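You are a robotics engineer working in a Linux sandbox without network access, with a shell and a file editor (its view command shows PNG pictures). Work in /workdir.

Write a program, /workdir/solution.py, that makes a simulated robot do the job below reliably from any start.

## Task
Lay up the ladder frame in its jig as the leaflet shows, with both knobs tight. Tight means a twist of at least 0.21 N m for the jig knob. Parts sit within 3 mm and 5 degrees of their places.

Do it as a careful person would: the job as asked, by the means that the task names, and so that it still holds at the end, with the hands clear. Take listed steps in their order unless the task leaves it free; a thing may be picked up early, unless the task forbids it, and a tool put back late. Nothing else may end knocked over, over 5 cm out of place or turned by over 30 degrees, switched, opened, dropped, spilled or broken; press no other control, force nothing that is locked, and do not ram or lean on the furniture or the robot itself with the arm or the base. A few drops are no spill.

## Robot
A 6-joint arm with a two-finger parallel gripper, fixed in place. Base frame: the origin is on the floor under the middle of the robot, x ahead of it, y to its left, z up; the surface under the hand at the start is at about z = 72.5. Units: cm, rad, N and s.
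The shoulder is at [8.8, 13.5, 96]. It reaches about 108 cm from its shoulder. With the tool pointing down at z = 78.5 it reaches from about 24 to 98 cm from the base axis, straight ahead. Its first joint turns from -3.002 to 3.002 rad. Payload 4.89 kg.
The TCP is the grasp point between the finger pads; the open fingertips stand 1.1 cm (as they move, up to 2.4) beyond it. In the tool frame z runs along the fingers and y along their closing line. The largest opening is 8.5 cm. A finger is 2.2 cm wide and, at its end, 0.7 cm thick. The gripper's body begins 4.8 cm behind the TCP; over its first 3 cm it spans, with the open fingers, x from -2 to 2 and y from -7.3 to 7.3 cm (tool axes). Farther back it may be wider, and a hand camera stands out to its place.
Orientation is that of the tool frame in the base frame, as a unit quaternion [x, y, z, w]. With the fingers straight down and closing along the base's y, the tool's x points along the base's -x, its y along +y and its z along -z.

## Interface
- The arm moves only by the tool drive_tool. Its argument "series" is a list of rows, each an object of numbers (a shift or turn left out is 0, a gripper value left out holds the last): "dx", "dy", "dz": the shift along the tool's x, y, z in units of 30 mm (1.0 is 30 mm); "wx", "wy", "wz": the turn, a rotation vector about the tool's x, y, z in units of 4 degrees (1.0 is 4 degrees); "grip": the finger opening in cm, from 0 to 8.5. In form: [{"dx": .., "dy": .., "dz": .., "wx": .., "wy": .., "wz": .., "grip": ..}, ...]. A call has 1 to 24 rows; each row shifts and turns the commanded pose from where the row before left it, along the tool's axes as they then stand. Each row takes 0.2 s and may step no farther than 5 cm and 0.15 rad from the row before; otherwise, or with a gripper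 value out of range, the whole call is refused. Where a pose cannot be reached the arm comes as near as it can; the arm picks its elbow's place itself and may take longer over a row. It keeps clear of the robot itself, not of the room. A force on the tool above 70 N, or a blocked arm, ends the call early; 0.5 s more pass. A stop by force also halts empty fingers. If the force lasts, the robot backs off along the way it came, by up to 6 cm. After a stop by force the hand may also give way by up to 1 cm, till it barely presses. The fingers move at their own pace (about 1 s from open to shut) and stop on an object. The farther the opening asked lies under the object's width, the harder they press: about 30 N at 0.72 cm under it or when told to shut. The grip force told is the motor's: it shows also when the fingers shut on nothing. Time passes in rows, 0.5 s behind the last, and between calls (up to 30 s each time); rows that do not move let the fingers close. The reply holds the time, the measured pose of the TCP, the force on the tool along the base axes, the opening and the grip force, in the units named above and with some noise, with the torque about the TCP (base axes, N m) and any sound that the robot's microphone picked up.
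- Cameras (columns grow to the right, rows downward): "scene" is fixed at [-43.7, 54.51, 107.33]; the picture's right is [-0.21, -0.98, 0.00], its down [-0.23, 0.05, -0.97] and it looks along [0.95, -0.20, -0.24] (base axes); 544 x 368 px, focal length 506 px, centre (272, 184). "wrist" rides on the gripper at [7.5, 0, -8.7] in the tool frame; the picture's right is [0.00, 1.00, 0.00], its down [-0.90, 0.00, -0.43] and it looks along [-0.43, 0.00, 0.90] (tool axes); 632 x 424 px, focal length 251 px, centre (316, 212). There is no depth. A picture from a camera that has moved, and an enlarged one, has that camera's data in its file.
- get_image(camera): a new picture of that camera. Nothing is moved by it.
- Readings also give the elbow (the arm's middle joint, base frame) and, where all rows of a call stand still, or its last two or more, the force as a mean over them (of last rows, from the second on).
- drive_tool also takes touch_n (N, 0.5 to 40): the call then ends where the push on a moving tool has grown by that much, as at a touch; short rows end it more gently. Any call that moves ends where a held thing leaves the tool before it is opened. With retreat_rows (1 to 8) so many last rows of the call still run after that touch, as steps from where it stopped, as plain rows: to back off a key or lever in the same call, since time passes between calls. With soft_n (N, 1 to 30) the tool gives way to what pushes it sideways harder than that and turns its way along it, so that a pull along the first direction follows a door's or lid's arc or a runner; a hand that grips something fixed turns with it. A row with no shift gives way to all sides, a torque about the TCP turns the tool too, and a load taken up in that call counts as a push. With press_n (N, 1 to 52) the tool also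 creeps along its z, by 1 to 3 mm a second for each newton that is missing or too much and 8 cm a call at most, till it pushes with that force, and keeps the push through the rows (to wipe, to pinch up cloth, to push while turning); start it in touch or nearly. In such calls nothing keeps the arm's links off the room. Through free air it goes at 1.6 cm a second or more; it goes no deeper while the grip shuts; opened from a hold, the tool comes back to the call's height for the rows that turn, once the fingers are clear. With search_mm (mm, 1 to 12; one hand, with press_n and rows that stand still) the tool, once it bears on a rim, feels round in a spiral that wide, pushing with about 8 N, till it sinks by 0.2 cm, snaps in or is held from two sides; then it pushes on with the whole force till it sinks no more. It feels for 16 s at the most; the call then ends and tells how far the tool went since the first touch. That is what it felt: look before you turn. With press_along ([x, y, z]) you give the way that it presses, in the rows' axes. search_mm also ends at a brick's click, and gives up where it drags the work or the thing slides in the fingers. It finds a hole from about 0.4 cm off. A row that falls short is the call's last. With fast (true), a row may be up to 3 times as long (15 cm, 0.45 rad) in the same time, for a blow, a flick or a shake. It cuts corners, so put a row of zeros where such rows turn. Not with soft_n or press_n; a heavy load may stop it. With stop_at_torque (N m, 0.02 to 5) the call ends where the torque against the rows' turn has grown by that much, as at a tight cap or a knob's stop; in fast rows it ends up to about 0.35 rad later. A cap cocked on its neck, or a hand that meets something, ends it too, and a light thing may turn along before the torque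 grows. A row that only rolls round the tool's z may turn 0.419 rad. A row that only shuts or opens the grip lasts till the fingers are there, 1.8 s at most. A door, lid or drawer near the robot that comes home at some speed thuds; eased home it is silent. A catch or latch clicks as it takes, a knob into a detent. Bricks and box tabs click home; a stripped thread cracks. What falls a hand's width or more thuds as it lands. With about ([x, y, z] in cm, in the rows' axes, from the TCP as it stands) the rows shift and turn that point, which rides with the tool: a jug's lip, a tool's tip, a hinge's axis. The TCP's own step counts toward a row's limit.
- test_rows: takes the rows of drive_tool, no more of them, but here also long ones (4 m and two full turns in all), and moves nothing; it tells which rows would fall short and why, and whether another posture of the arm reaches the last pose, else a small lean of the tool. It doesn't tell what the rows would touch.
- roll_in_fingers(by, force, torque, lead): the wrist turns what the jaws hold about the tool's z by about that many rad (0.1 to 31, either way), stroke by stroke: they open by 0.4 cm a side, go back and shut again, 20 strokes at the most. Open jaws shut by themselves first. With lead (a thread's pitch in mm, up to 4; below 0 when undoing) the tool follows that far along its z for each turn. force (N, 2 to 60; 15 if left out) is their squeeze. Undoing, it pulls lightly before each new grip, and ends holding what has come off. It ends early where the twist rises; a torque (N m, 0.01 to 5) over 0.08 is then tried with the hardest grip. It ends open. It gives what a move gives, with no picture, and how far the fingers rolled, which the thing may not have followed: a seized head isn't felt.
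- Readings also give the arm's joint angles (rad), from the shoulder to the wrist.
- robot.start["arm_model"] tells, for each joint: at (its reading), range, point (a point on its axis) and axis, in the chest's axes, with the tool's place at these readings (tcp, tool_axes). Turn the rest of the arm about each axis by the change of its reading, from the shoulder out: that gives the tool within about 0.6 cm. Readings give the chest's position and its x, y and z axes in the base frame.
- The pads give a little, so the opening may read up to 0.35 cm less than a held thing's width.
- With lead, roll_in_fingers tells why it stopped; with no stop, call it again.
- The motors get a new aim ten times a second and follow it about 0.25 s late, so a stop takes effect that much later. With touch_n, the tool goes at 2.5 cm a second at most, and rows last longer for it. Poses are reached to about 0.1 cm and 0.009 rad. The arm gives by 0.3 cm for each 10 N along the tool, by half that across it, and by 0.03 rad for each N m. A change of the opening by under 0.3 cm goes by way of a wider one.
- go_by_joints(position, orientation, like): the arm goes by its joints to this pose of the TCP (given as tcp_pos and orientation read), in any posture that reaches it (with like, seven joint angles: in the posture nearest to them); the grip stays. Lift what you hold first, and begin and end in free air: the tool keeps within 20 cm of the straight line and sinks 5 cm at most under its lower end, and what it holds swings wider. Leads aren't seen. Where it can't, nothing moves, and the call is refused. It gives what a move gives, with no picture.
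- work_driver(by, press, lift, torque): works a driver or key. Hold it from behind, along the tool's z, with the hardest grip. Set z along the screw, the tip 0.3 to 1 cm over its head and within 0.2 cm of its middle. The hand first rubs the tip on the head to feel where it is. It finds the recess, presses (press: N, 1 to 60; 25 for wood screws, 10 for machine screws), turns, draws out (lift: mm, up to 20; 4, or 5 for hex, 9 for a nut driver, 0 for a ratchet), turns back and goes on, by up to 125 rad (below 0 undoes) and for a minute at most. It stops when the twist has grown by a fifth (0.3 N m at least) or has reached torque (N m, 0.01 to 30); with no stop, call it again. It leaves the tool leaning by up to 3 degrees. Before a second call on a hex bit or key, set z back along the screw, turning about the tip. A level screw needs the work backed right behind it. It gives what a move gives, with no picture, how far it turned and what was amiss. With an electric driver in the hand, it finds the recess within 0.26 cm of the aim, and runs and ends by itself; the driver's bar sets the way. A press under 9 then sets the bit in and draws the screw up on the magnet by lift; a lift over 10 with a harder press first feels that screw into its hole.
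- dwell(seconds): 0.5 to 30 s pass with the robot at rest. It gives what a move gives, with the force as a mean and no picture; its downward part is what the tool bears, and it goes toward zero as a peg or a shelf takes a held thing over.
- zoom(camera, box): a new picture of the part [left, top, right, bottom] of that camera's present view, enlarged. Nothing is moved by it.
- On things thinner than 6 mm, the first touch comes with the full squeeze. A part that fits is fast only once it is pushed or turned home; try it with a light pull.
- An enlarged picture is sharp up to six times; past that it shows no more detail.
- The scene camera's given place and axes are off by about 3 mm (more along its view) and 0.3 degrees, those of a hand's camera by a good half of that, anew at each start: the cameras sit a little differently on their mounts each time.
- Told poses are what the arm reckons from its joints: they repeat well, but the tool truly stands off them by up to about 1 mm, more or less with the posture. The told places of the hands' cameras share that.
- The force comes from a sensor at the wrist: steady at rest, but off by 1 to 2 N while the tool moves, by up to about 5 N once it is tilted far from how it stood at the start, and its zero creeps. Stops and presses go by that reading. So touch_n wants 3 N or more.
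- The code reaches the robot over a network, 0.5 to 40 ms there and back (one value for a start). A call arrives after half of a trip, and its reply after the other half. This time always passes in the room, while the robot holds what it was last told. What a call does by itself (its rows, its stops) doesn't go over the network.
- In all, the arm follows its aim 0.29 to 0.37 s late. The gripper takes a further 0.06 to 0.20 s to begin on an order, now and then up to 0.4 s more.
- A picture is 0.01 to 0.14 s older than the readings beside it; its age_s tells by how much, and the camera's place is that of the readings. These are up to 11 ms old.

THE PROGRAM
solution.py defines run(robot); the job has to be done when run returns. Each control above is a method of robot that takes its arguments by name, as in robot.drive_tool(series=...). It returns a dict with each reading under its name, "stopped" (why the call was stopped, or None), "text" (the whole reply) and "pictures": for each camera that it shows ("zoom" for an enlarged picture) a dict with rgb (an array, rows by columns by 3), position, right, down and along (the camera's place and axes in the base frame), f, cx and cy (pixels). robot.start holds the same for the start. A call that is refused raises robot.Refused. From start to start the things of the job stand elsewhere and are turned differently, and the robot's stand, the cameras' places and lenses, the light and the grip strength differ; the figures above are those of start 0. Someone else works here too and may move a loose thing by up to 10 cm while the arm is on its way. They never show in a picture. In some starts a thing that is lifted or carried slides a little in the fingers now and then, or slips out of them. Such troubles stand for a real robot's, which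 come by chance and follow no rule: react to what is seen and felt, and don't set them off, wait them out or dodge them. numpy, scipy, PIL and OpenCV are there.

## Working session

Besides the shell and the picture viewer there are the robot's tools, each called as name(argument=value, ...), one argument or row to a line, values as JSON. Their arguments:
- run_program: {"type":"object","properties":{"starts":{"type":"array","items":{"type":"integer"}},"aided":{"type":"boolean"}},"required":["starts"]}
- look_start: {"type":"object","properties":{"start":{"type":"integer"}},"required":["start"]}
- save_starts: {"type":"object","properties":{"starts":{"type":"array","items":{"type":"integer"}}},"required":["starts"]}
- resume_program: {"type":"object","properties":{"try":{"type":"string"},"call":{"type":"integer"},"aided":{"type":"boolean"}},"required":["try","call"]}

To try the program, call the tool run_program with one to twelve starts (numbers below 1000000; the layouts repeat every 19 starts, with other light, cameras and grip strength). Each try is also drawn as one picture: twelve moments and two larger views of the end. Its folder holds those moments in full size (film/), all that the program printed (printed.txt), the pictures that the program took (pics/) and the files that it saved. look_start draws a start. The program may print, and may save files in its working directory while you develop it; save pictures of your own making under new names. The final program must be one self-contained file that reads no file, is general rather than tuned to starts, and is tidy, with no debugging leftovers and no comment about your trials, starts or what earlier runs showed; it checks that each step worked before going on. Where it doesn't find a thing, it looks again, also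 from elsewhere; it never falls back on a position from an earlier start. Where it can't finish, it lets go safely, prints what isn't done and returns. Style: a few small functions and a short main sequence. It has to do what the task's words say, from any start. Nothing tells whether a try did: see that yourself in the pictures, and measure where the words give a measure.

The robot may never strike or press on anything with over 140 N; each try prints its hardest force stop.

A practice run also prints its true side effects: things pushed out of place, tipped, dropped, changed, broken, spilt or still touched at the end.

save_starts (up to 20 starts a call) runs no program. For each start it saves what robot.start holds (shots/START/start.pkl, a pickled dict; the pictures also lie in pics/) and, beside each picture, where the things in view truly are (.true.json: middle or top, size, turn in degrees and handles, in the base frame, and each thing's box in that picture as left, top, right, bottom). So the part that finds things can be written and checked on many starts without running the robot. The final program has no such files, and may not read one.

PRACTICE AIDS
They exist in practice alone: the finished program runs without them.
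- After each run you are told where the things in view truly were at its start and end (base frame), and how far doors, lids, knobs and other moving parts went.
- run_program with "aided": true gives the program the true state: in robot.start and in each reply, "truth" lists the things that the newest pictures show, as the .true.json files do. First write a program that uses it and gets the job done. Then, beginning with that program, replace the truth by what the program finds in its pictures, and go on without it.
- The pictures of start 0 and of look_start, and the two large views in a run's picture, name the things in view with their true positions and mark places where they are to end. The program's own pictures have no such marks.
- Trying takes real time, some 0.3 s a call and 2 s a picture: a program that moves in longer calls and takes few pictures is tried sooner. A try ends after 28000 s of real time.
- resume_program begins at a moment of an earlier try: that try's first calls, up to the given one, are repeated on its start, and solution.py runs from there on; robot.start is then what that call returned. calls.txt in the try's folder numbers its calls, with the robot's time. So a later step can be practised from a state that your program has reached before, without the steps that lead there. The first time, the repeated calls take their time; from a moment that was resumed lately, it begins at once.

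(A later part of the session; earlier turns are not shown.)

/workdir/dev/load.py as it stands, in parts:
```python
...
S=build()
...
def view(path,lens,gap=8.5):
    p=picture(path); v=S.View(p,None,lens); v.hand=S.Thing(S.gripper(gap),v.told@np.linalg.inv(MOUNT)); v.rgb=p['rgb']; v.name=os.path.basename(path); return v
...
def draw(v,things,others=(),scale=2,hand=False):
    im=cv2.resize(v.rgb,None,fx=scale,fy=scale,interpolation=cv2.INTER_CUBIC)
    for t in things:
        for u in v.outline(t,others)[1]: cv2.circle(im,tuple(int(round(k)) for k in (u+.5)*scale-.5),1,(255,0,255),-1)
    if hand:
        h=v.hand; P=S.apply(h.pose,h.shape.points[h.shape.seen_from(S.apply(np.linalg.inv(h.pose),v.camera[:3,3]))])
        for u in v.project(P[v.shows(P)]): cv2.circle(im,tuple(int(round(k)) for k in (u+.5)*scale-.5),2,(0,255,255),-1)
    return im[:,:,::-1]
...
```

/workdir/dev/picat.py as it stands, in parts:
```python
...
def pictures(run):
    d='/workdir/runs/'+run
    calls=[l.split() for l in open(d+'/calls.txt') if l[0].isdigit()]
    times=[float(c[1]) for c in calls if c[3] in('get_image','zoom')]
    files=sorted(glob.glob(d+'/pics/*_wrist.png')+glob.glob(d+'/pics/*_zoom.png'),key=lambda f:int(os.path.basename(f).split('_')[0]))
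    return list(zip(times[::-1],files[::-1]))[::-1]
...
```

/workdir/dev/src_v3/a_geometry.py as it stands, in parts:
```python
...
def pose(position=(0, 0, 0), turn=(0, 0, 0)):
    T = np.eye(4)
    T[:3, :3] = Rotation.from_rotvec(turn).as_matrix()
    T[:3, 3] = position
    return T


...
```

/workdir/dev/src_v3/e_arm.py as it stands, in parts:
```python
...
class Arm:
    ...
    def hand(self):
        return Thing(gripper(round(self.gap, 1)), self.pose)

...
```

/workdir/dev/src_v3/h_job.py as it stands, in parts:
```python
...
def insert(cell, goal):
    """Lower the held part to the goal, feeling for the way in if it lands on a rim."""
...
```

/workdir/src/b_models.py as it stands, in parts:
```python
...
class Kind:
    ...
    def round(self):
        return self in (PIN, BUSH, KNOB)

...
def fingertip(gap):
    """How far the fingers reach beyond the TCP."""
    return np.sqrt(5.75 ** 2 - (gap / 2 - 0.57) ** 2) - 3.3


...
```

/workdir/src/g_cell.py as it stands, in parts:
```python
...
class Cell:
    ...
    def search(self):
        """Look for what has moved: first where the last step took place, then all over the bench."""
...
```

View /workdir/runs/033_start418/film.png

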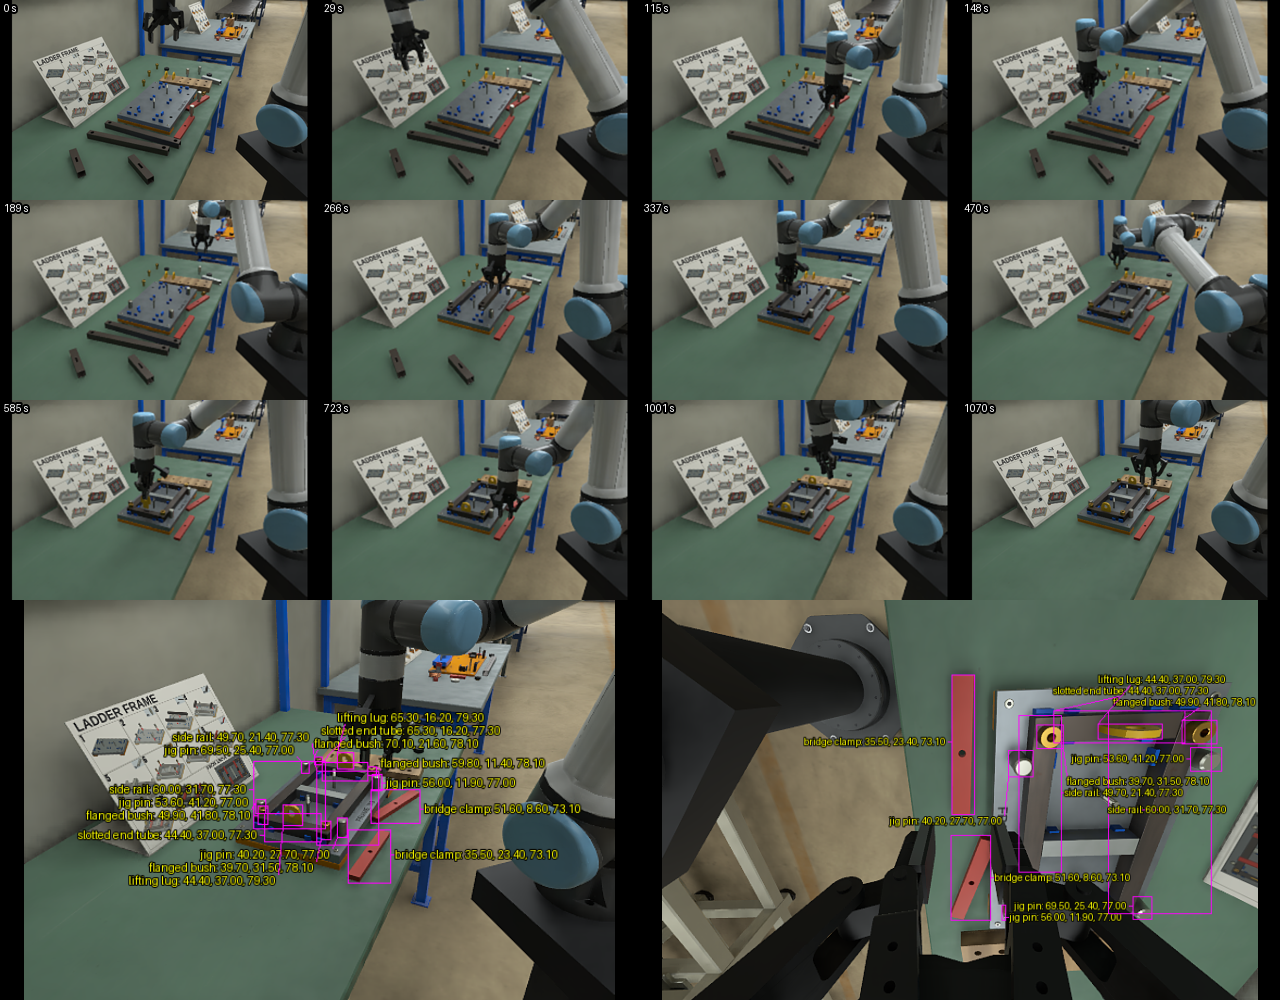

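```bash
cd /workdir; cat dev/load.py dev/picat.py; ls runs/033_start418/pics | tail -8; grep -n -E ' 6[4-6][0-9]\.[0-9] s' runs/033_start418/calls.txt | head -30; awk '$1>45' runs/033_start416/log.txt | cut -c1-230 | head -120
```

```text
import sys,glob,json,os,re,cv2,numpy as np,types
ROOT='/workdir'
def build(parts=None):
    src=''.join(open(f).read() for f in sorted(glob.glob(ROOT+'/src/[a-y]_*.py'))+[ROOT+'/dev/x_dev.py'])
    m=types.ModuleType('sol'); sys.modules['sol']=m; open('/tmp/sol_build.py','w').write(src); exec(compile(src,'/tmp/sol_build.py','exec'),m.__dict__); return m
S=build()
def picture(path):
    path=path.replace('.png',''); d=json.load(open(path+'.json')); d['rgb']=cv2.imread(path+'.png')[:,:,::-1].copy(); return d
MOUNT=np.eye(4); a=np.arctan2(.4326,.9016); MOUNT[:3,:3]=np.array([[0,1,0],[-np.cos(a),0,-np.sin(a)],[-np.sin(a),0,np.cos(a)]]).T; MOUNT[:3,3]=(7.5,0,-8.7)
def view(path,lens,gap=8.5):
    p=picture(path); v=S.View(p,None,lens); v.hand=S.Thing(S.gripper(gap),v.told@np.linalg.inv(MOUNT)); v.rgb=p['rgb']; v.name=os.path.basename(path); return v
def rundir(s): return ROOT+'/runs/%s_start%d'%('009' if s<10 else '010',s)
def survey(s):
    d=rundir(s); lens=np.eye(4); files=sorted(glob.glob(d+'/pics/*_wrist.png')+glob.glob(d+'/pics/*_zoom.png'))
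    views=[view(f,lens) for f in files[-26:]]
    x,y,yaw=map(float,open(d+'/printed.txt').read().split()[1:4])
    return views,lens,S.Thing(S.JIG.shape,S.flat(x,y,S.BENCH+S.PLATE,yaw),S.JIG)
def truth(s):
    out={}
    for f in glob.glob(ROOT+'/shots/%d/pics/*.true.json'%s):
        for t in json.load(open(f))['things']: out[(t['name'],tuple(t['centre']))]=t
    return list(out.values())
def draw(v,things,others=(),scale=2,hand=False):
    im=cv2.resize(v.rgb,None,fx=scale,fy=scale,interpolation=cv2.INTER_CUBIC)
    for t in things:
        for u in v.outline(t,others)[1]: cv2.circle(im,tuple(int(round(k)) for k in (u+.5)*scale-.5),1,(255,0,255),-1)
    if hand:
        h=v.hand; P=S.apply(h.pose,h.shape.points[h.shape.seen_from(S.apply(np.linalg.inv(h.pose),v.camera[:3,3]))])
        for u in v.project(P[v.shows(P)]): cv2.circle(im,tuple(int(round(k)) for k in (u+.5)*scale-.5),2,(0,255,255),-1)
    return im[:,:,::-1]
import pickle
def calibrated(s):
    views,lens,jig=survey(s); jig.pose,lens[:]=pickle.load(open(ROOT+'/dev/calib.pkl','rb'))[s]; return views,lens,jig
np.set_printoptions(precision=3,suppress=True,linewidth=170)
NAMES={'jig pin':'pin','flanged bush':'bush','side rail':'rail','slotted end tube':'end tube'}
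def centre(t):
    c=t.shape.corners; return S.apply(t.pose,(c.min(0)+c.max(0))/2)
def truedist(t,tr):
    d=[np.linalg.norm(centre(t)-x['centre']) for x in tr if t.kind.name in x['name'].replace('slotted ','')]
    return min(d) if d else -1
KINDS={k.name:k for k in S.PARTS+(S.RACK,S.LEAFLET,S.JIG)}
def layout(s): return [S.Thing(KINDS[n].shape,p,KINDS[n],1.0) for n,p in pickle.load(open('/workdir/dev/found%d.pkl'%s,'rb'))]
"""picat.py RUN T0 T1: the pictures taken between these times"""
import sys,glob,os
def pictures(run):
    d='/workdir/runs/'+run
    calls=[l.split() for l in open(d+'/calls.txt') if l[0].isdigit()]
    times=[float(c[1]) for c in calls if c[3] in('get_image','zoom')]
    files=sorted(glob.glob(d+'/pics/*_wrist.png')+glob.glob(d+'/pics/*_zoom.png'),key=lambda f:int(os.path.basename(f).split('_')[0]))
    return list(zip(times[::-1],files[::-1]))[::-1]
if __name__=='__main__':
    print(' '.join(f for t,f in pictures(sys.argv[1]) if float(sys.argv[2])<=t<=float(sys.argv[3]) and (len(sys.argv)<5 or sys.argv[4] in f)))
699_wrist.json
699_wrist.png
701_wrist.json
701_wrist.png
705_wrist.json
705_wrist.png
706_zoom.json
706_zoom.png
437:437 641.5 s drive_tool
438:438 645.9 s drive_tool
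439:439 645.9 s get_image
440:440 647.7 s drive_tool
441:441 647.7 s get_image
442:442 649.5 s drive_tool
443:443 649.5 s get_image
444:444 657.2 s drive_tool
445:445 661.2 s drive_tool
446:446 661.2 s get_image
447:447 661.2 s zoom
448:448 662.4 s drive_tool
449:449 664.2 s drive_tool
450:450 667.3 s drive_tool
451:451 668.9 s drive_tool
  48 match bush 0.6 [22.49 12.36 -0.    0.   -0.    0.01]
  86   close 0.82 [22.56 12.49 -0.67 -0.02 -0.07 -0.05] [ 0.07 -0.01  1.  ]
  86 missing [] [58.31 37.02 76.05 -0.   -0.   -0.79] [ 0.11  0.12  0.04  0.   -0.    0.  ]
  97 seen pin 0.79 [-0.01  0.01  0.   -0.   -0.   -0.01] grasp 0.06 2.0 [  5.81 -14.7    2.48   1.97  -2.45   0.  ]
 104 grip 2.01 41.8 [-0.01 -0.06  0.01  0.   -0.    0.  ] [0.3, 0.5, 0.0] [-0.09, 0.06, 0.01]
 110 in hand 0.65 0.67 [-0.03 -0.02 -0.01 -0.01  0.   -0.  ] 1.95 [0.6, 0.1, -1.0] [0.0, 0.09, 0.0]
 110 host 0.8 [0.02 0.03 0.  ]
 112 in hand 0.65 0.67 [-0.04  0.01 -0.02 -0.    0.   -0.  ] 1.95 [0.4, 0.3, -0.8] [-0.04, 0.06, 0.03]
 112 host 0.8 [0.02 0.04 0.  ]
 116 down [0.04 0.03 0.05] [0.4, 0.4, 0.6] [-0.06, 0.08, 0.04]
 121 PLACED pin 0.8 0.05 [ 0.01  0.01 -0.    0.   -0.    0.  ]
 125 seen pin 0.73 [-0.05  0.03  0.   -0.   -0.   -0.01] grasp 0.17 2.0 [19.71  8.2   2.88  0.88 -3.02  0.  ]
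 132 grip 2.01 41.6 [ 0.02  0.01 -0.08 -0.   -0.    0.  ] [0.0, 0.0, 0.2] [0.03, -0.01, 0.03]
 139 in hand 0.67 0.69 [ 0.05 -0.01  0.03 -0.   -0.   -0.  ] 2.01 [0.4, 0.2, -1.0] [-0.03, 0.06, 0.02]
 139 host 0.87 [ 0.01  0.01 -0.  ]
 140 in hand 0.67 0.69 [-0.02 -0.01 -0.   -0.    0.    0.  ] 2.01 [0.1, 0.2, -0.9] [-0.03, 0.01, 0.02]
 140 host 0.86 [0.   0.01 0.  ]
 144 down [-0.05  0.    0.09] [0.5, 0.6, 0.6] [-0.08, 0.04, 0.03]
 149 PLACED pin 0.69 0.25 [-0.05 -0.02  0.05  0.    0.    0.  ]
 155 seen pin 0.73 [-0.01  0.01  0.   -0.    0.   -0.  ] grasp 0.05 2.0 [47.99 -8.9   2.48  0.87 -3.02  0.  ]
 162 grip 1.95 41.4 [ 0.03  0.04  0.02 -0.   -0.   -0.  ] [0.1, 0.3, 0.5] [-0.08, 0.03, 0.02]
 165 TROUBLE the part slipped out of the fingers 0.0 [85.95  2.92 80.  ]  | stopped in row 9: the held thing left the tool; the commanded pose is now the measured one
 176 match pin 0.6 [47.45 -3.99 -2.64 -1.33  1.12  1.34]
 190   close 0.66 [47.64 -3.99 -2.65 -1.1   1.46  1.59] [-0.92  0.39  0.  ]
 210 seen pin 0.63 [-0.02  0.02 -0.    0.   -0.    0.01] grasp 0.32 2.0 [41.97 13.67  2.3  -1.06  2.66  0.16]
 217 grip 2.01 41.3 [ 0.03 -0.04 -0.02  0.   -0.    0.  ] [0.0, 1.1, 0.2] [-0.17, 0.04, -0.08]
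 225 in hand 0.26 0.36 [ 0.16  0.06  0.65  0.01  0.14 -0.  ] 1.95 [0.9, 0.9, -1.6] [-0.13, 0.09, -0.06]
 225 TROUBLE the pin is not seen in the fingers 1.95 [59.14 22.26 83.44] 
 233 TROUBLE the part slipped out of the fingers 0.0 [53.93 33.68 84.54]  | stopped in row 14: the held thing left the tool; the commanded pose is now the measured one
 242 match pin 0.65 [  4.17 -19.39  -2.6    2.02   0.37  -2.02]
 255   close 0.7 [  4.18 -19.43  -2.59   2.05   0.32  -2.05] [-1.  0.  0.]
 281 seen pin 0.61 [-0.   -0.02 -0.05  0.    0.   -0.  ] grasp 1.22 2.0 [  1.63 -20.25  -0.74  -0.39   2.52   0.12]
 288 grip 1.95 41.9 [-0.1   0.04  0.   -0.   -0.01 -0.  ] [1.0, 0.1, 0.7] [-0.04, 0.13, -0.14]
 290 FAST [-0.02  0.01  1.7 ] [0.8, 0.4, 3.2]
 295 TROUBLE the pin holds fast 0.99 [43.25 22.5  78.56] 
 307 forget pin 0.48
 307 match pin 0.55 [  3.35 -19.31  -1.4    2.11   0.23  -2.11]
 322   close 0.59 [  3.15 -19.14  -2.38   2.1    0.25  -2.1 ] [-1.  0.  0.]
 349 seen pin 0.55 [ 0.    0.42  0.29 -0.03 -0.   -0.  ] grasp 1.22 2.0 [  0.55 -19.76  -0.52  -0.3    2.53   0.09]
 356 grip 0.0 30.9 [-0.02 -0.    0.03 -0.    0.    0.  ] [0.3, 0.6, 0.7] [-0.04, 0.08, -0.11]
 358 TROUBLE the fingers did not get the pin 3.39 [44.25 22.39 75.51] 
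 368 match pin 0.58 [  6.95 -13.76  -2.6    1.71   0.78  -1.71]
 380   close 0.55 [  6.68 -13.42  -2.76   1.66   0.83  -1.66] [-1.  0. -0.]
 406 seen pin 0.31 [-0.   -0.16  0.04 -0.2   0.   -0.  ] grasp 1.9 2.0 [  4.37 -16.52  -0.68  -1.16   2.31   0.36]
 406 TROUBLE the pin is not where it was 4.53 [44.4  21.49 83.21] 
 416 match pin 0.56 [  7.51 -14.24  -2.6    1.57   0.93  -1.57]
 429   close 0.59 [  7.54 -14.24  -2.51   1.61   0.89  -1.61] [-1. -0. -0.]
 452 seen pin 0.58 [ 0.   -0.47  0.05  0.06  0.    0.  ] grasp 1.18 2.0 [  6.13 -16.51  -0.66  -1.26   2.26   0.39]
 459 grip 2.01 42.1 [-0.    0.01  0.02 -0.   -0.    0.  ] [0.8, 1.2, -0.6] [-0.16, -0.01, -0.14]
 466 in hand 0.83 0.83 [-0.03 -0.03 -0.01 -0.    0.   -0.  ] 2.01 [-0.7, -2.1, 0.4] [0.22, -0.19, -0.14]
 466 host 0.86 [-0.01  0.04 -0.02]
 467 in hand 0.83 0.83 [ 0.01 -0.    0.01 -0.    0.   -0.  ] 2.01 [-0.6, -2.7, 0.5] [0.27, -0.21, -0.19]
 467 host 0.87 [-0.    0.03  0.  ]
 471 down [0.02 0.   0.17] [0.0, -2.4, 2.3] [0.23, -0.15, -0.16]
 477 PLACED pin 0.83 0.2 [-0.05 -0.03  0.02 -0.    0.   -0.  ]
 501 seen pin 0.64 [-0.01 -0.01  0.02 -0.    0.    0.  ] grasp 3.38 2.0 [47.43 -2.3  -0.99  2.35 -2.08 -0.  ]
 509 grip 1.95 41.7 [ 0.02 -0.09 -0.    0.   -0.   -0.  ] [-0.3, 0.7, -0.3] [-0.08, -0.02, 0.01]
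 516 TROUBLE the part slipped out of the fingers 0.0 [81.28  9.26 79.53]  | stopped in row 11: the held thing left the tool; the commanded pose is now the measured one
 527 match pin 0.63 [38.71 -5.37 -2.63 -1.43  1.05  1.44]
 541   close 0.73 [38.91 -5.29 -2.65 -1.4   1.07  1.4 ] [-1.  0.  0.]
 559 seen pin 0.63 [-0.   -0.02 -0.04 -0.    0.   -0.  ] grasp 1.39 2.0 [38.21 -2.71 -0.79  1.59  2.08 -0.49]
 566 grip 2.01 41.5 [ 0.04  0.01 -0.02 -0.    0.    0.  ] [-0.2, -1.6, 2.4] [0.31, -0.12, 0.0]
 576 in hand 0.85 0.85 [-0.07  0.04 -0.03  0.    0.    0.  ] 2.01 [0.6, -1.5, 1.3] [0.41, 0.12, -0.07]
 576 host 0.84 [0.02 0.03 0.01]
 577 in hand 0.86 0.86 [-0.01 -0.01 -0.01 -0.    0.   -0.  ] 2.01 [0.4, -1.2, 1.6] [0.41, 0.14, -0.08]
 577 host 0.84 [-0.    0.03  0.  ]
 580 down [-0.   -0.04 -0.04] [0.6, -0.8, 3.5] [0.36, 0.12, -0.04]
 587 PLACED pin 0.77 0.15 [ 0.01 -0.05  0.   -0.01 -0.    0.  ]
 591 seen rail 0.88 [ 0.03  0.02 -0.   -0.    0.   -0.  ] grasp 0.29 2.5 [-23.15  -4.05   0.26   2.23  -2.22  -0.  ]
 600 grip 2.49 41.7 [-0.02  0.02 -0.03  0.    0.   -0.  ] [-0.1, -0.2, 0.2] [-0.09, 0.05, 0.03]
 606 in hand 0.89 0.89 [ 0.04 -0.09  0.02 -0.   -0.    0.  ] 2.49 [-0.4, 0.1, -4.1] [-0.02, -0.05, 0.02]
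 606 host 0.82 [-0.05  0.03  0.02]
 607 in hand 0.92 0.92 [ 0.03  0.02  0.01  0.   -0.    0.  ] 2.49 [0.1, 0.5, -3.8] [-0.09, 0.01, 0.01]
 607 host 0.83 [-0.01  0.    0.03]
 611 down [-0.1   0.12  0.53] [-1.3, 3.3, -3.3] [-0.07, -0.26, -0.13]
 614 searched [-0.06  0.1  -0.06] [-0.4, 0.3, -0.9]  | stopped in row 3: it sank and bears again, or is held from two sides; the commanded pose is now the measured one
 615 pushed [-0.8, 0.4, -3.3] stopped in row 2: the force on the tool changed by as much as was asked; the commanded pose now lies on the row's line, as far along as the tool got
 623 PLACED rail 0.89 0.63 [-0.03  0.08  0.17 -0.    0.02 -0.  ]
 627 seen rail 0.88 [-0.02  0.   -0.    0.   -0.    0.  ] grasp 0.29 2.5 [-33.08   3.29   0.26   2.11  -2.32   0.  ]
 636 grip 2.52 42.0 [-0.04  0.11 -0.01 -0.   -0.   -0.  ] [0.0, -0.3, 0.6] [-0.11, -0.02, -0.06]
 642 in hand 0.9 0.9 [ 0.02 -0.04  0.01 -0.   -0.    0.  ] 2.49 [-0.4, 0.6, -4.4] [-0.09, -0.06, 0.02]
 642 host 0.79 [0.01 0.03 0.04]
 644 in hand 0.9 0.9 [ 0.   -0.01  0.01 -0.    0.   -0.  ] 2.49 [-0.3, 0.3, -4.2] [-0.06, -0.05, 0.03]
 644 host 0.8 [-0.01  0.05  0.04]
 648 down [-0.07  0.03 -0.07] [-0.9, 0.1, 0.8] [-0.02, -0.09, 0.02]
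 649 pushed [0.0, 0.7, -0.2] stopped in row 2: the force on the tool changed by as much as was asked; the commanded pose now lies on the row's line, as far along as the tool got
 657 PLACED rail 0.88 1.0 [-0.04 -0.05  0.29  0.    0.03 -0.  ]
 663 PLACED rail 0.88 0.43 [-0.   -0.08 -0.1  -0.01  0.01 -0.  ]
 668 seen end tube 0.86 [-0.03 -0.05 -0.   -0.   -0.    0.  ] grasp 0.06 2.5 [-43.6  -13.57  -0.54   2.46  -1.95   0.  ]
 676 grip 2.52 41.9 [-0.04 -0.02  0.04  0.   -0.    0.  ] [-0.6, -0.2, -0.1] [0.03, -0.11, 0.01]
 682 in hand 0.89 0.89 [ 0.   -0.03  0.01 -0.    0.   -0.  ] 2.52 [-0.2, 0.3, -1.8] [-0.06, -0.03, 0.02]
 682 host 0.84 [ 0.05  0.   -0.02]
 683 in hand 0.89 0.89 [-0.01  0.03 -0.    0.   -0.   -0.  ] 2.52 [-0.2, 0.2, -1.2] [-0.05, -0.03, 0.02]
 683 host 0.85 [ 0.03  0.   -0.  ]
 687 down [-0.01  0.03 -0.04] [-0.2, 0.8, -1.9] [-0.1, -0.02, 0.02]
 693 PLACED end tube 0.88 0.29 [ 0.08 -0.02  0.03 -0.   -0.02 -0.  ]
 697 seen end tube 0.87 [ 0.01  0.03 -0.    0.    0.   -0.  ] grasp 0.13 2.5 [-45.77   9.28  -0.54   1.85  -2.54   0.  ]
 704 grip 2.49 41.9 [-0.12  0.05  0.03  0.   -0.   -0.  ] [-0.2, 0.3, 0.2] [-0.08, -0.06, 0.01]
 714 in hand 0.87 0.87 [ 0.04 -0.02  0.02 -0.   -0.    0.  ] 2.49 [-0.6, 0.3, -1.8] [-0.06, -0.09, 0.02]
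 714 host 0.82 [-0.01  0.03  0.02]
 716 in hand 0.86 0.86 [-0.02  0.04 -0.01  0.    0.    0.  ] 2.49 [-0.2, 0.2, -1.8] [-0.03, -0.04, 0.03]
 716 host 0.84 [-0.04  0.05  0.01]
 718 down [-0.07 -0.05  2.33] [0.0, 0.0, -1.2] [0.0, -0.01, 0.02]
 737 searched [ 0.2   0.2  -0.15] [-7.7, -3.6, 7.6] 
 743 PLACED end tube 0.88 0.67 [ 0.18  0.02 -0.08 -0.   -0.01  0.01]
 748 seen cross tube 0.93 [ 0.03 -0.01 -0.    0.    0.    0.  ] grasp 0.09 2.5 [ 42.05 -19.11  -0.54   0.21  -3.13   0.  ]
 756 grip 2.49 42.2 [-0.06 -0.05 -0.05  0.   -0.   -0.  ] [-0.7, 0.5, 2.0] [0.08, 0.2, 0.05]
 764 in hand 0.86 0.86 [ 0.1   0.    0.04 -0.   -0.01  0.  ] 2.49 [-0.3, 0.7, -1.8] [-0.1, -0.04, 0.01]
 764 host 0.79 [-0.03  0.02  0.06]
 765 in hand 0.85 0.85 [-0.05 -0.02 -0.02 -0.    0.   -0.  ] 2.49 [-0.3, 0.0, -2.0] [0.02, -0.04, 0.03]
 765 host 0.79 [-0.    0.03  0.05]
 769 down [ 0.06 -0.02  0.12] [-0.2, 0.3, -2.1] [-0.05, -0.06, 0.02]
 775 PLACED cross tube 0.93 0.53 [ 0.01 -0.02 -0.16  0.   -0.01  0.  ]
 780 seen bush 0.78 [ 0.03  0.01 -0.    0.   -0.    0.02] grasp 0.31 2.08 [22.52 12.53  2.01 -0.08 -3.14  0.02]
 787 grip 2.04 41.8 [ 0.    0.05  0.03  0.   -0.   -0.  ] [0.0, 0.5, -0.4] [-0.01, 0.01, 0.02]
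 796 in hand 0.72 0.72 [-0.    0.01  0.   -0.    0.01 -0.  ] 2.04 [0.4, 0.3, -1.3] [-0.05, 0.04, 0.01]
 796 host 0.89 [ 0.03  0.04 -0.02]
 797 in hand 0.71 0.71 [-0.03  0.   -0.01 -0.    0.   -0.  ] 2.04 [-0.1, 0.2, -0.6] [-0.02, -0.02, 0.03]
 797 host 0.88 [ 0.02  0.05 -0.02]
 801 down [ 0.    0.02 -0.03] [-0.3, 0.0, 0.2] [0.0, -0.07, 0.03]
```

```bash
cd /workdir; cat > /tmp/t70.py <<'E'
import sys; sys.path.insert(0,'/workdir/dev')
from load import *
from picat import pictures
out=[]
lens=S.pose((0,0,0))
l=[x for x in open('/workdir/runs/033_start418/log.txt') if 'missing' in x][0]; print(l)
tw=np.array(re.findall(r'\[([^\]]*)\]',l)[-1].split(),float); lens=S.pose(tw[:3],tw[3:])
pics=pictures('033_start418')
log=[x.split() for x in open('/workdir/runs/033_start418/log.txt')]
sel=[]
for x in log:
    if x[1]=='in' and len(sel)<60:
        gap=float(re.search(r'\] ([\d.]+) \[',' '.join(x)).group(1)); sel.append((float(x[0]),gap))
want=[next(s for s in sel if abs(s[1]-2.5)<.2),next(s for s in sel if s[1]<1),(661,4.5),(677,8.5)]
for t,gap in want:
    f=min((p for p in pics if 'wrist' in p[1]),key=lambda p:abs(p[0]-t))[1]
    v=view(f,lens,gap); v.rgb=np.uint8(255*(v.rgb/255.)**.5)
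    out.append(draw(v,[],hand=True,scale=1.25))
cv2.imwrite('/tmp/hand.png',np.vstack([np.hstack(out[:2]),np.hstack(out[2:])]))
E
python /tmp/t70.py
```

```text
  99 missing [] [54.92 26.53 76.05  0.   -0.   -0.79] [-0.14  0.03 -0.1   0.   -0.   -0.  ]
```

View /tmp/hand.png

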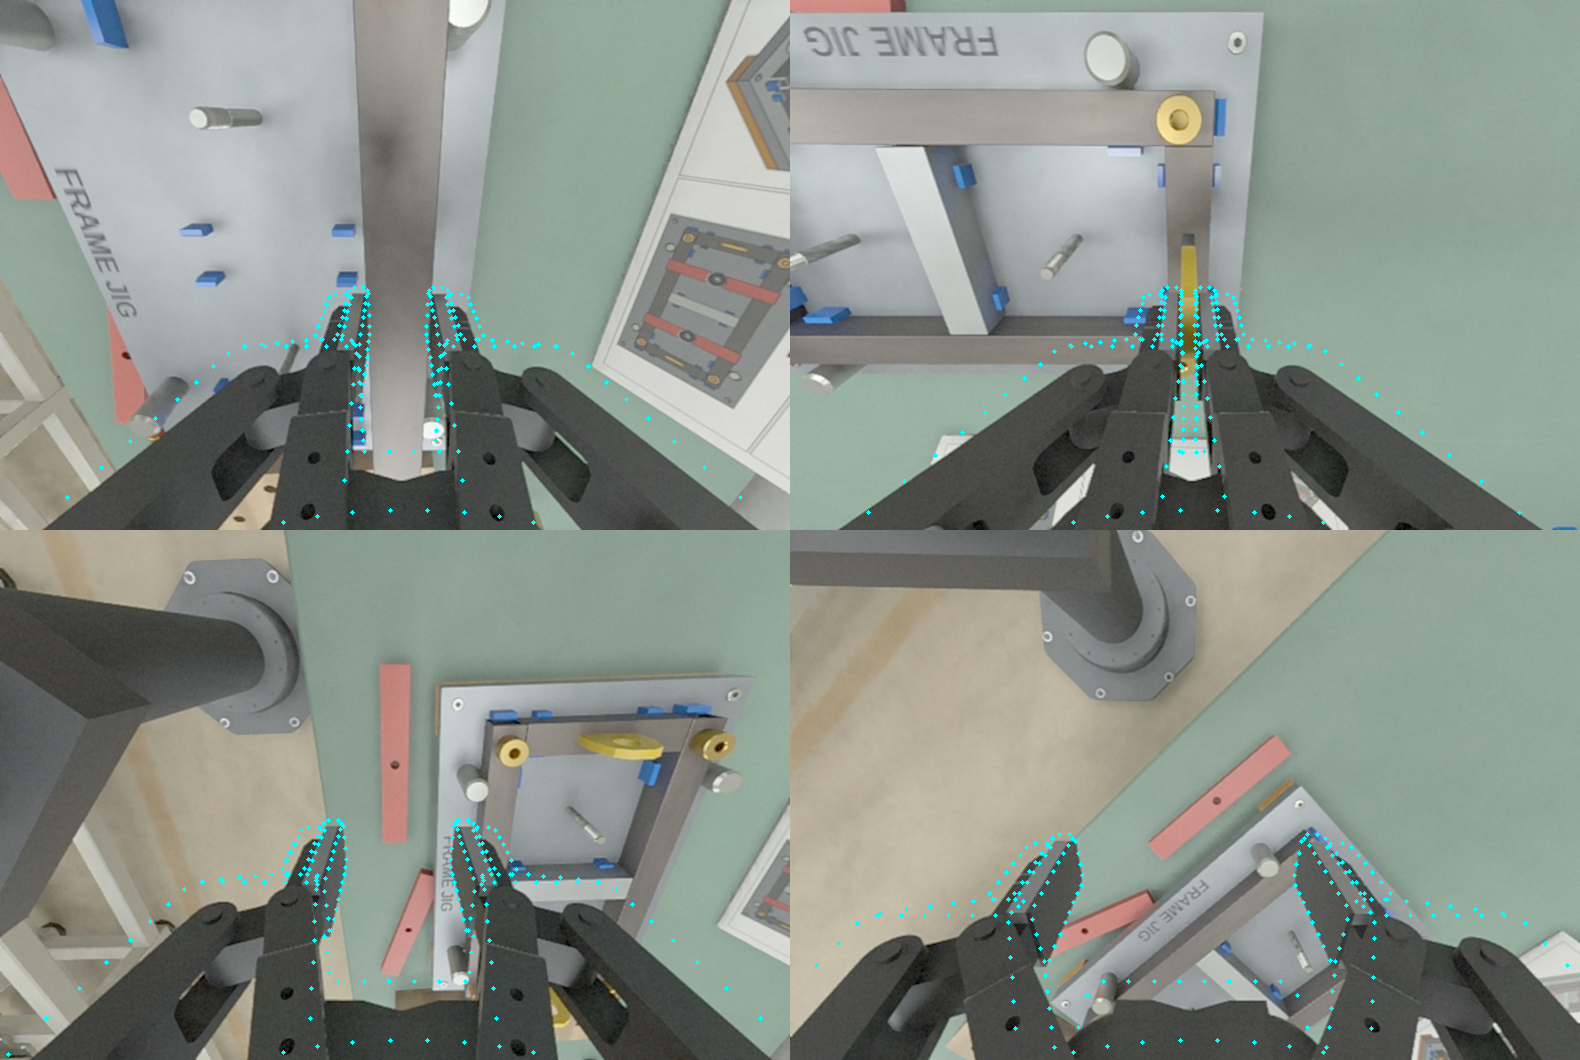

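```bash
cd /workdir; cat >> /tmp/t70.py <<'E'
for t,gap in want:
    f=min((p for p in pics if 'wrist' in p[1]),key=lambda p:abs(p[0]-t))[1]
    v=view(f,lens,gap); g=v.rgb.max(2).astype(float)
    cam=np.linalg.inv(v.hand.pose)@v.camera
    y=gap/2; th=.699-np.arcsin((y-.57)/5.75); tip=S.fingertip(gap)
    print('gap',gap,'follower joint',round(y+2.55,2),round(tip-5.1,2),'coupler joint',round(3.06+3.15*np.cos(th)+.41*np.sin(th),2),round(5.49+3.15*np.sin(th)-.41*np.cos(th)-13.82,2))
    for side,cols in (('R',range(425,630,25)),('L',range(207,2,-25))):
      res=[]
      for c in cols:
        dark=np.flatnonzero(g[280:,c]<45)
        if len(dark)==0: continue
        r=280+dark[0]-.5
        d=cam[:3,:3]@np.r_[(np.array([c,r])-v.centre)/v.f,1]
        p=cam[:3,3]+d*(1.35-cam[0,3])/d[0]
        res.append('(%.2f %.2f)'%(p[1],p[2]))
      print('  ',side,' '.join(res))
E
python /tmp/t70.py
```

```text
  99 missing [] [54.92 26.53 76.05  0.   -0.   -0.79] [-0.14  0.03 -0.1   0.   -0.   -0.  ]

gap 2.48 follower joint 3.79 -2.69 coupler joint 5.92 -6.94
   R (3.56 -2.35) (4.23 -2.71) (4.59 -3.50) (4.92 -4.13) (5.18 -4.69) (5.42 -5.16) (5.61 -5.59) (5.80 -5.94)
   L (-3.82 -2.31) (-4.40 -2.88) (-4.74 -3.67) (-5.83 -3.12) (-5.33 -4.82) (-5.56 -5.29) (-5.76 -5.70)
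gap 0.59 follower joint 2.84 -2.66 coupler joint 5.65 -6.49
   R (3.40 -2.75) (3.87 -3.46) (4.28 -4.03) (4.65 -4.53) (4.97 -4.97) (5.25 -5.36) (5.50 -5.70) (5.73 -6.01)
   L (-3.57 -2.96) (-4.05 -3.60) (-4.47 -4.16) (-4.81 -4.67) (-5.13 -5.09) (-5.42 -5.46) (-5.67 -5.80) (-9.81 -2.26)
gap 4.5 follower joint 4.8 -2.9 coupler joint 6.12 -7.47
   R (3.49 -2.54) (4.17 -2.84) (5.04 -2.71) (6.03 -2.44) (5.53 -4.22) (5.70 -4.82) (5.87 -5.31) (5.99 -5.76)
   L (-3.66 -2.71) (-4.56 -2.54) (-5.22 -2.84) (-5.83 -3.12) (-5.68 -4.36) (-5.83 -4.97) (-5.98 -5.46) (-10.42 -1.65) (-11.33 -1.65)
gap 8.5 follower joint 6.8 -3.98 coupler joint 6.21 -8.73
   R (3.83 -1.65) (4.74 -1.65) (4.94 -2.88) (5.36 -3.46) (5.82 -3.84) (6.67 -3.67) (7.06 -4.03) (7.05 -4.72) (6.95 -5.38)
   L (-4.08 -1.65) (-4.98 -1.65) (-5.10 -3.04) (-5.49 -3.64) (-6.07 -3.84) (-6.92 -3.67) (-7.17 -4.19) (-7.08 -4.94) (-7.00 -5.57)
```

```bash
cd /workdir; cat /tmp/t60.py; echo ------; cat dev/cases.py | head -60; echo -----; cat dev/x_dev.py; ls /tmp/t*.py | tail -30
```

```text
import sys,time; sys.path.insert(0,'/tmp'); sys.path.insert(0,'/workdir/dev')
from t42 import *
from t9 import show
inv=np.linalg.inv
def drawing(things,extra=(),at=(0,0),k=36):
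    im=np.full((700,700,3),255,np.uint8); J=inv(things[0].pose)
    px=lambda p:np.int32(np.c_[350+k*(p[:,0]-at[0]),350-k*(p[:,1]-at[1])])
    for t,col in [(t,(0,0,0)) for t in things]+[(t,(0,0,255)) for t in extra]:
        for s in t.shape.solids: cv2.polylines(im,[cv2.convexHull(px(S.apply(J@t.pose,s)))],True,col,1)
    return im
def case(run,t,kind,p,r):
    c=[c for c in cases(run) if abs(c.t-t)<2][0]; cell=c.cell
    part=S.Thing(kind.shape,cell.jig.pose@S.pose(p,r),kind,1); cell.things.append(part); return cell,part
CASES=[('026_start10',843.6,S.LUG,(20.88,-0.27,-3.3),(1.5708,0.0,0.0)),('026_start12',914.4,S.LUG,(-7.07,3.05,0.3),(0.93,1.57,1.56)),('026_start3',1168,S.KNOB,(4.34,-3.15,1.4),(-0.13,-3.139,0))]
if __name__=='__main__':
    ims=[]
    for c in CASES:
        cell,part=case(*c); ims.append(drawing(cell.things,[part],c[3][:2])); print(S.plan_lift(part,cell.things))
    cv2.imwrite('/tmp/m.png',np.hstack(ims))
------
"""the searches of a run, for offline work"""
import sys,pickle; sys.path.insert(0,'/workdir/dev')
from load import *
from picat import pictures
def name_of(t):
    n=t['name'].replace('slotted ','').replace('plain middle','cross')
    return next((k for k in KINDS if k in n and k!='jig'),None)
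def cases(run,local=True):
    pics=[(t,f) for t,f in pictures(run)]
    for f in sorted(glob.glob('/workdir/runs/%s/search_*.pkl'%run)):
        (lens,rows),spot,n,truths=pickle.load(open(f,'rb')); t=float(f[-10:-4]); lens=np.array(lens)
        if local and n>3: continue
        files=[p for tt,p in pics if tt<=t+.16 and 'wrist' in p][-min(n,3 if n<=3 else 13):]
        cell=S.Cell.__new__(S.Cell); cell.things=[S.Thing(KINDS[k].shape,np.array(T),KINDS[k],1.0) for k,T,_ in rows]
        cell.seated=[x for x,r in zip(cell.things,rows) if r[2]]; cell.jig=cell.things[0]; cell.held=None; cell.spot=spot
        cell.arm=types.SimpleNamespace(lens=lens,reply={'time_s':t})
        tr={}
        for T in truths[-len(files):]:
            for x in (T['things'] if isinstance(T,dict) else T or []): tr[tuple(x['centre'])]=x
        new=[x for x in tr.values() if name_of(x) and x['centre'][2]>70 and not any(y.kind.name==name_of(x) and np.linalg.norm(centre(y)-x['centre'])<1 for y in cell.things)]
        yield types.SimpleNamespace(run=run,t=t,cell=cell,files=files,lens=lens,new=new,later=[(tt,p) for tt,p in pics if tt>t+.16])
def crop(v,p,r=6,size=240):
    c=v.project(np.array(p,float)); h=int(r*v.f/np.linalg.norm(v.camera[:3,3]-p))
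    return cv2.resize(cv2.getRectSubPix(v.rgb[:,:,::-1].copy(),(2*h,2*h),tuple(map(float,np.clip(c,0,v.size-1)))),(size,size),interpolation=cv2.INTER_CUBIC)
def opening(run):
    """the views of a run's first survey, and the things as then found"""
    f=sorted(glob.glob('/workdir/runs/%s/state_*.pkl'%run))[0]; lens,rows=pickle.load(open(f,'rb')); lens=np.array(lens)
    things=[S.Thing(KINDS[k].shape,np.array(T),KINDS[k],1.0) for k,T,_ in rows]
    files=[p for t,p in pictures(run) if 'wrist' in p][1:17]
    return [view(p,lens) for p in files],things
-----


import pickle
np.set_printoptions(suppress=True, linewidth=200)
STATE = None
def log(cell, *words):
    arm = getattr(cell, 'arm', cell)
    with open('log.txt', 'a') as f:
        print('%4.0f' % arm.reply['time_s'], *[np.round(w, 2) if isinstance(w, (float, np.ndarray)) else w for w in words], file=f)
def said(cell):
    return getattr(cell, 'arm', cell).reply['text'].split('chest axes')[-1].split(']]')[-1].replace('\n', ' | ')
def state(cell):
    return cell.arm.lens.tolist(), [(t.kind.name, t.pose.tolist(), t in cell.seated) for t in cell.things]
def save(cell):
    pickle.dump(state(cell), open('state_%06.1f.pkl' % cell.arm.reply['time_s'], 'wb'))
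def keep(cell, views):
    pickle.dump((state(cell), cell.spot, len(views), TRUTH[-len(views):]), open('search_%06.1f.pkl' % cell.arm.reply['time_s'], 'wb'))
def restore(cell):
    if STATE is None or cell.arm.reply['time_s'] < 1: return False
    kinds = {k.name: k for k in PARTS + (JIG, RACK, LEAFLET)}
    cell.arm.lens[:] = STATE[0]
    cell.things = [Thing(kinds[n].shape, np.array(T), kinds[n], 1.0) for n, T, _ in STATE[1]]
    cell.seated = [t for t, row in zip(cell.things, STATE[1]) if row[2]]
    cell.jig = cell.things[0]; cell.spot = cell.jig.place
    return True
TRUTH = []
def _view(self):
    reply = self.robot.get_image(camera='wrist')
    TRUTH.append(reply.get('truth'))
    return View(reply['pictures']['wrist'], self.hand(), self.lens)
Arm.view = _view
def verify(cell, thing):
    c = thing.shape.corners; c = apply(thing.pose, (c.min(0) + c.max(0)) / 2)
    rows = [t for truth in TRUTH[-5:] if truth for t in (truth['things'] if isinstance(truth, dict) else truth) if thing.kind.name in t['name'].replace('slotted ', '')]
    if rows and len(TRUTH) > 25:
        t = min(rows, key=lambda t: norm(c - t['centre']))
        log(cell, '  TRUTH', c - t['centre'], 'tilt', t['tilt'], 'mine', np.degrees(np.arccos(min(1, thing.pose[2, 2]))))
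/tmp/t27.py
/tmp/t28.py
/tmp/t29.py
/tmp/t3.py
/tmp/t30.py
/tmp/t31.py
/tmp/t4.py
/tmp/t40.py
/tmp/t41.py
/tmp/t42.py
/tmp/t5.py
/tmp/t50.py
/tmp/t51.py
/tmp/t52.py
/tmp/t53.py
/tmp/t54.py
/tmp/t55.py
/tmp/t56.py
/tmp/t57.py
/tmp/t58.py
/tmp/t59.py
/tmp/t6.py
/tmp/t60.py
/tmp/t61.py
/tmp/t62.py
/tmp/t63.py
/tmp/t7.py
/tmp/t70.py
/tmp/t8.py
/tmp/t9.py
```

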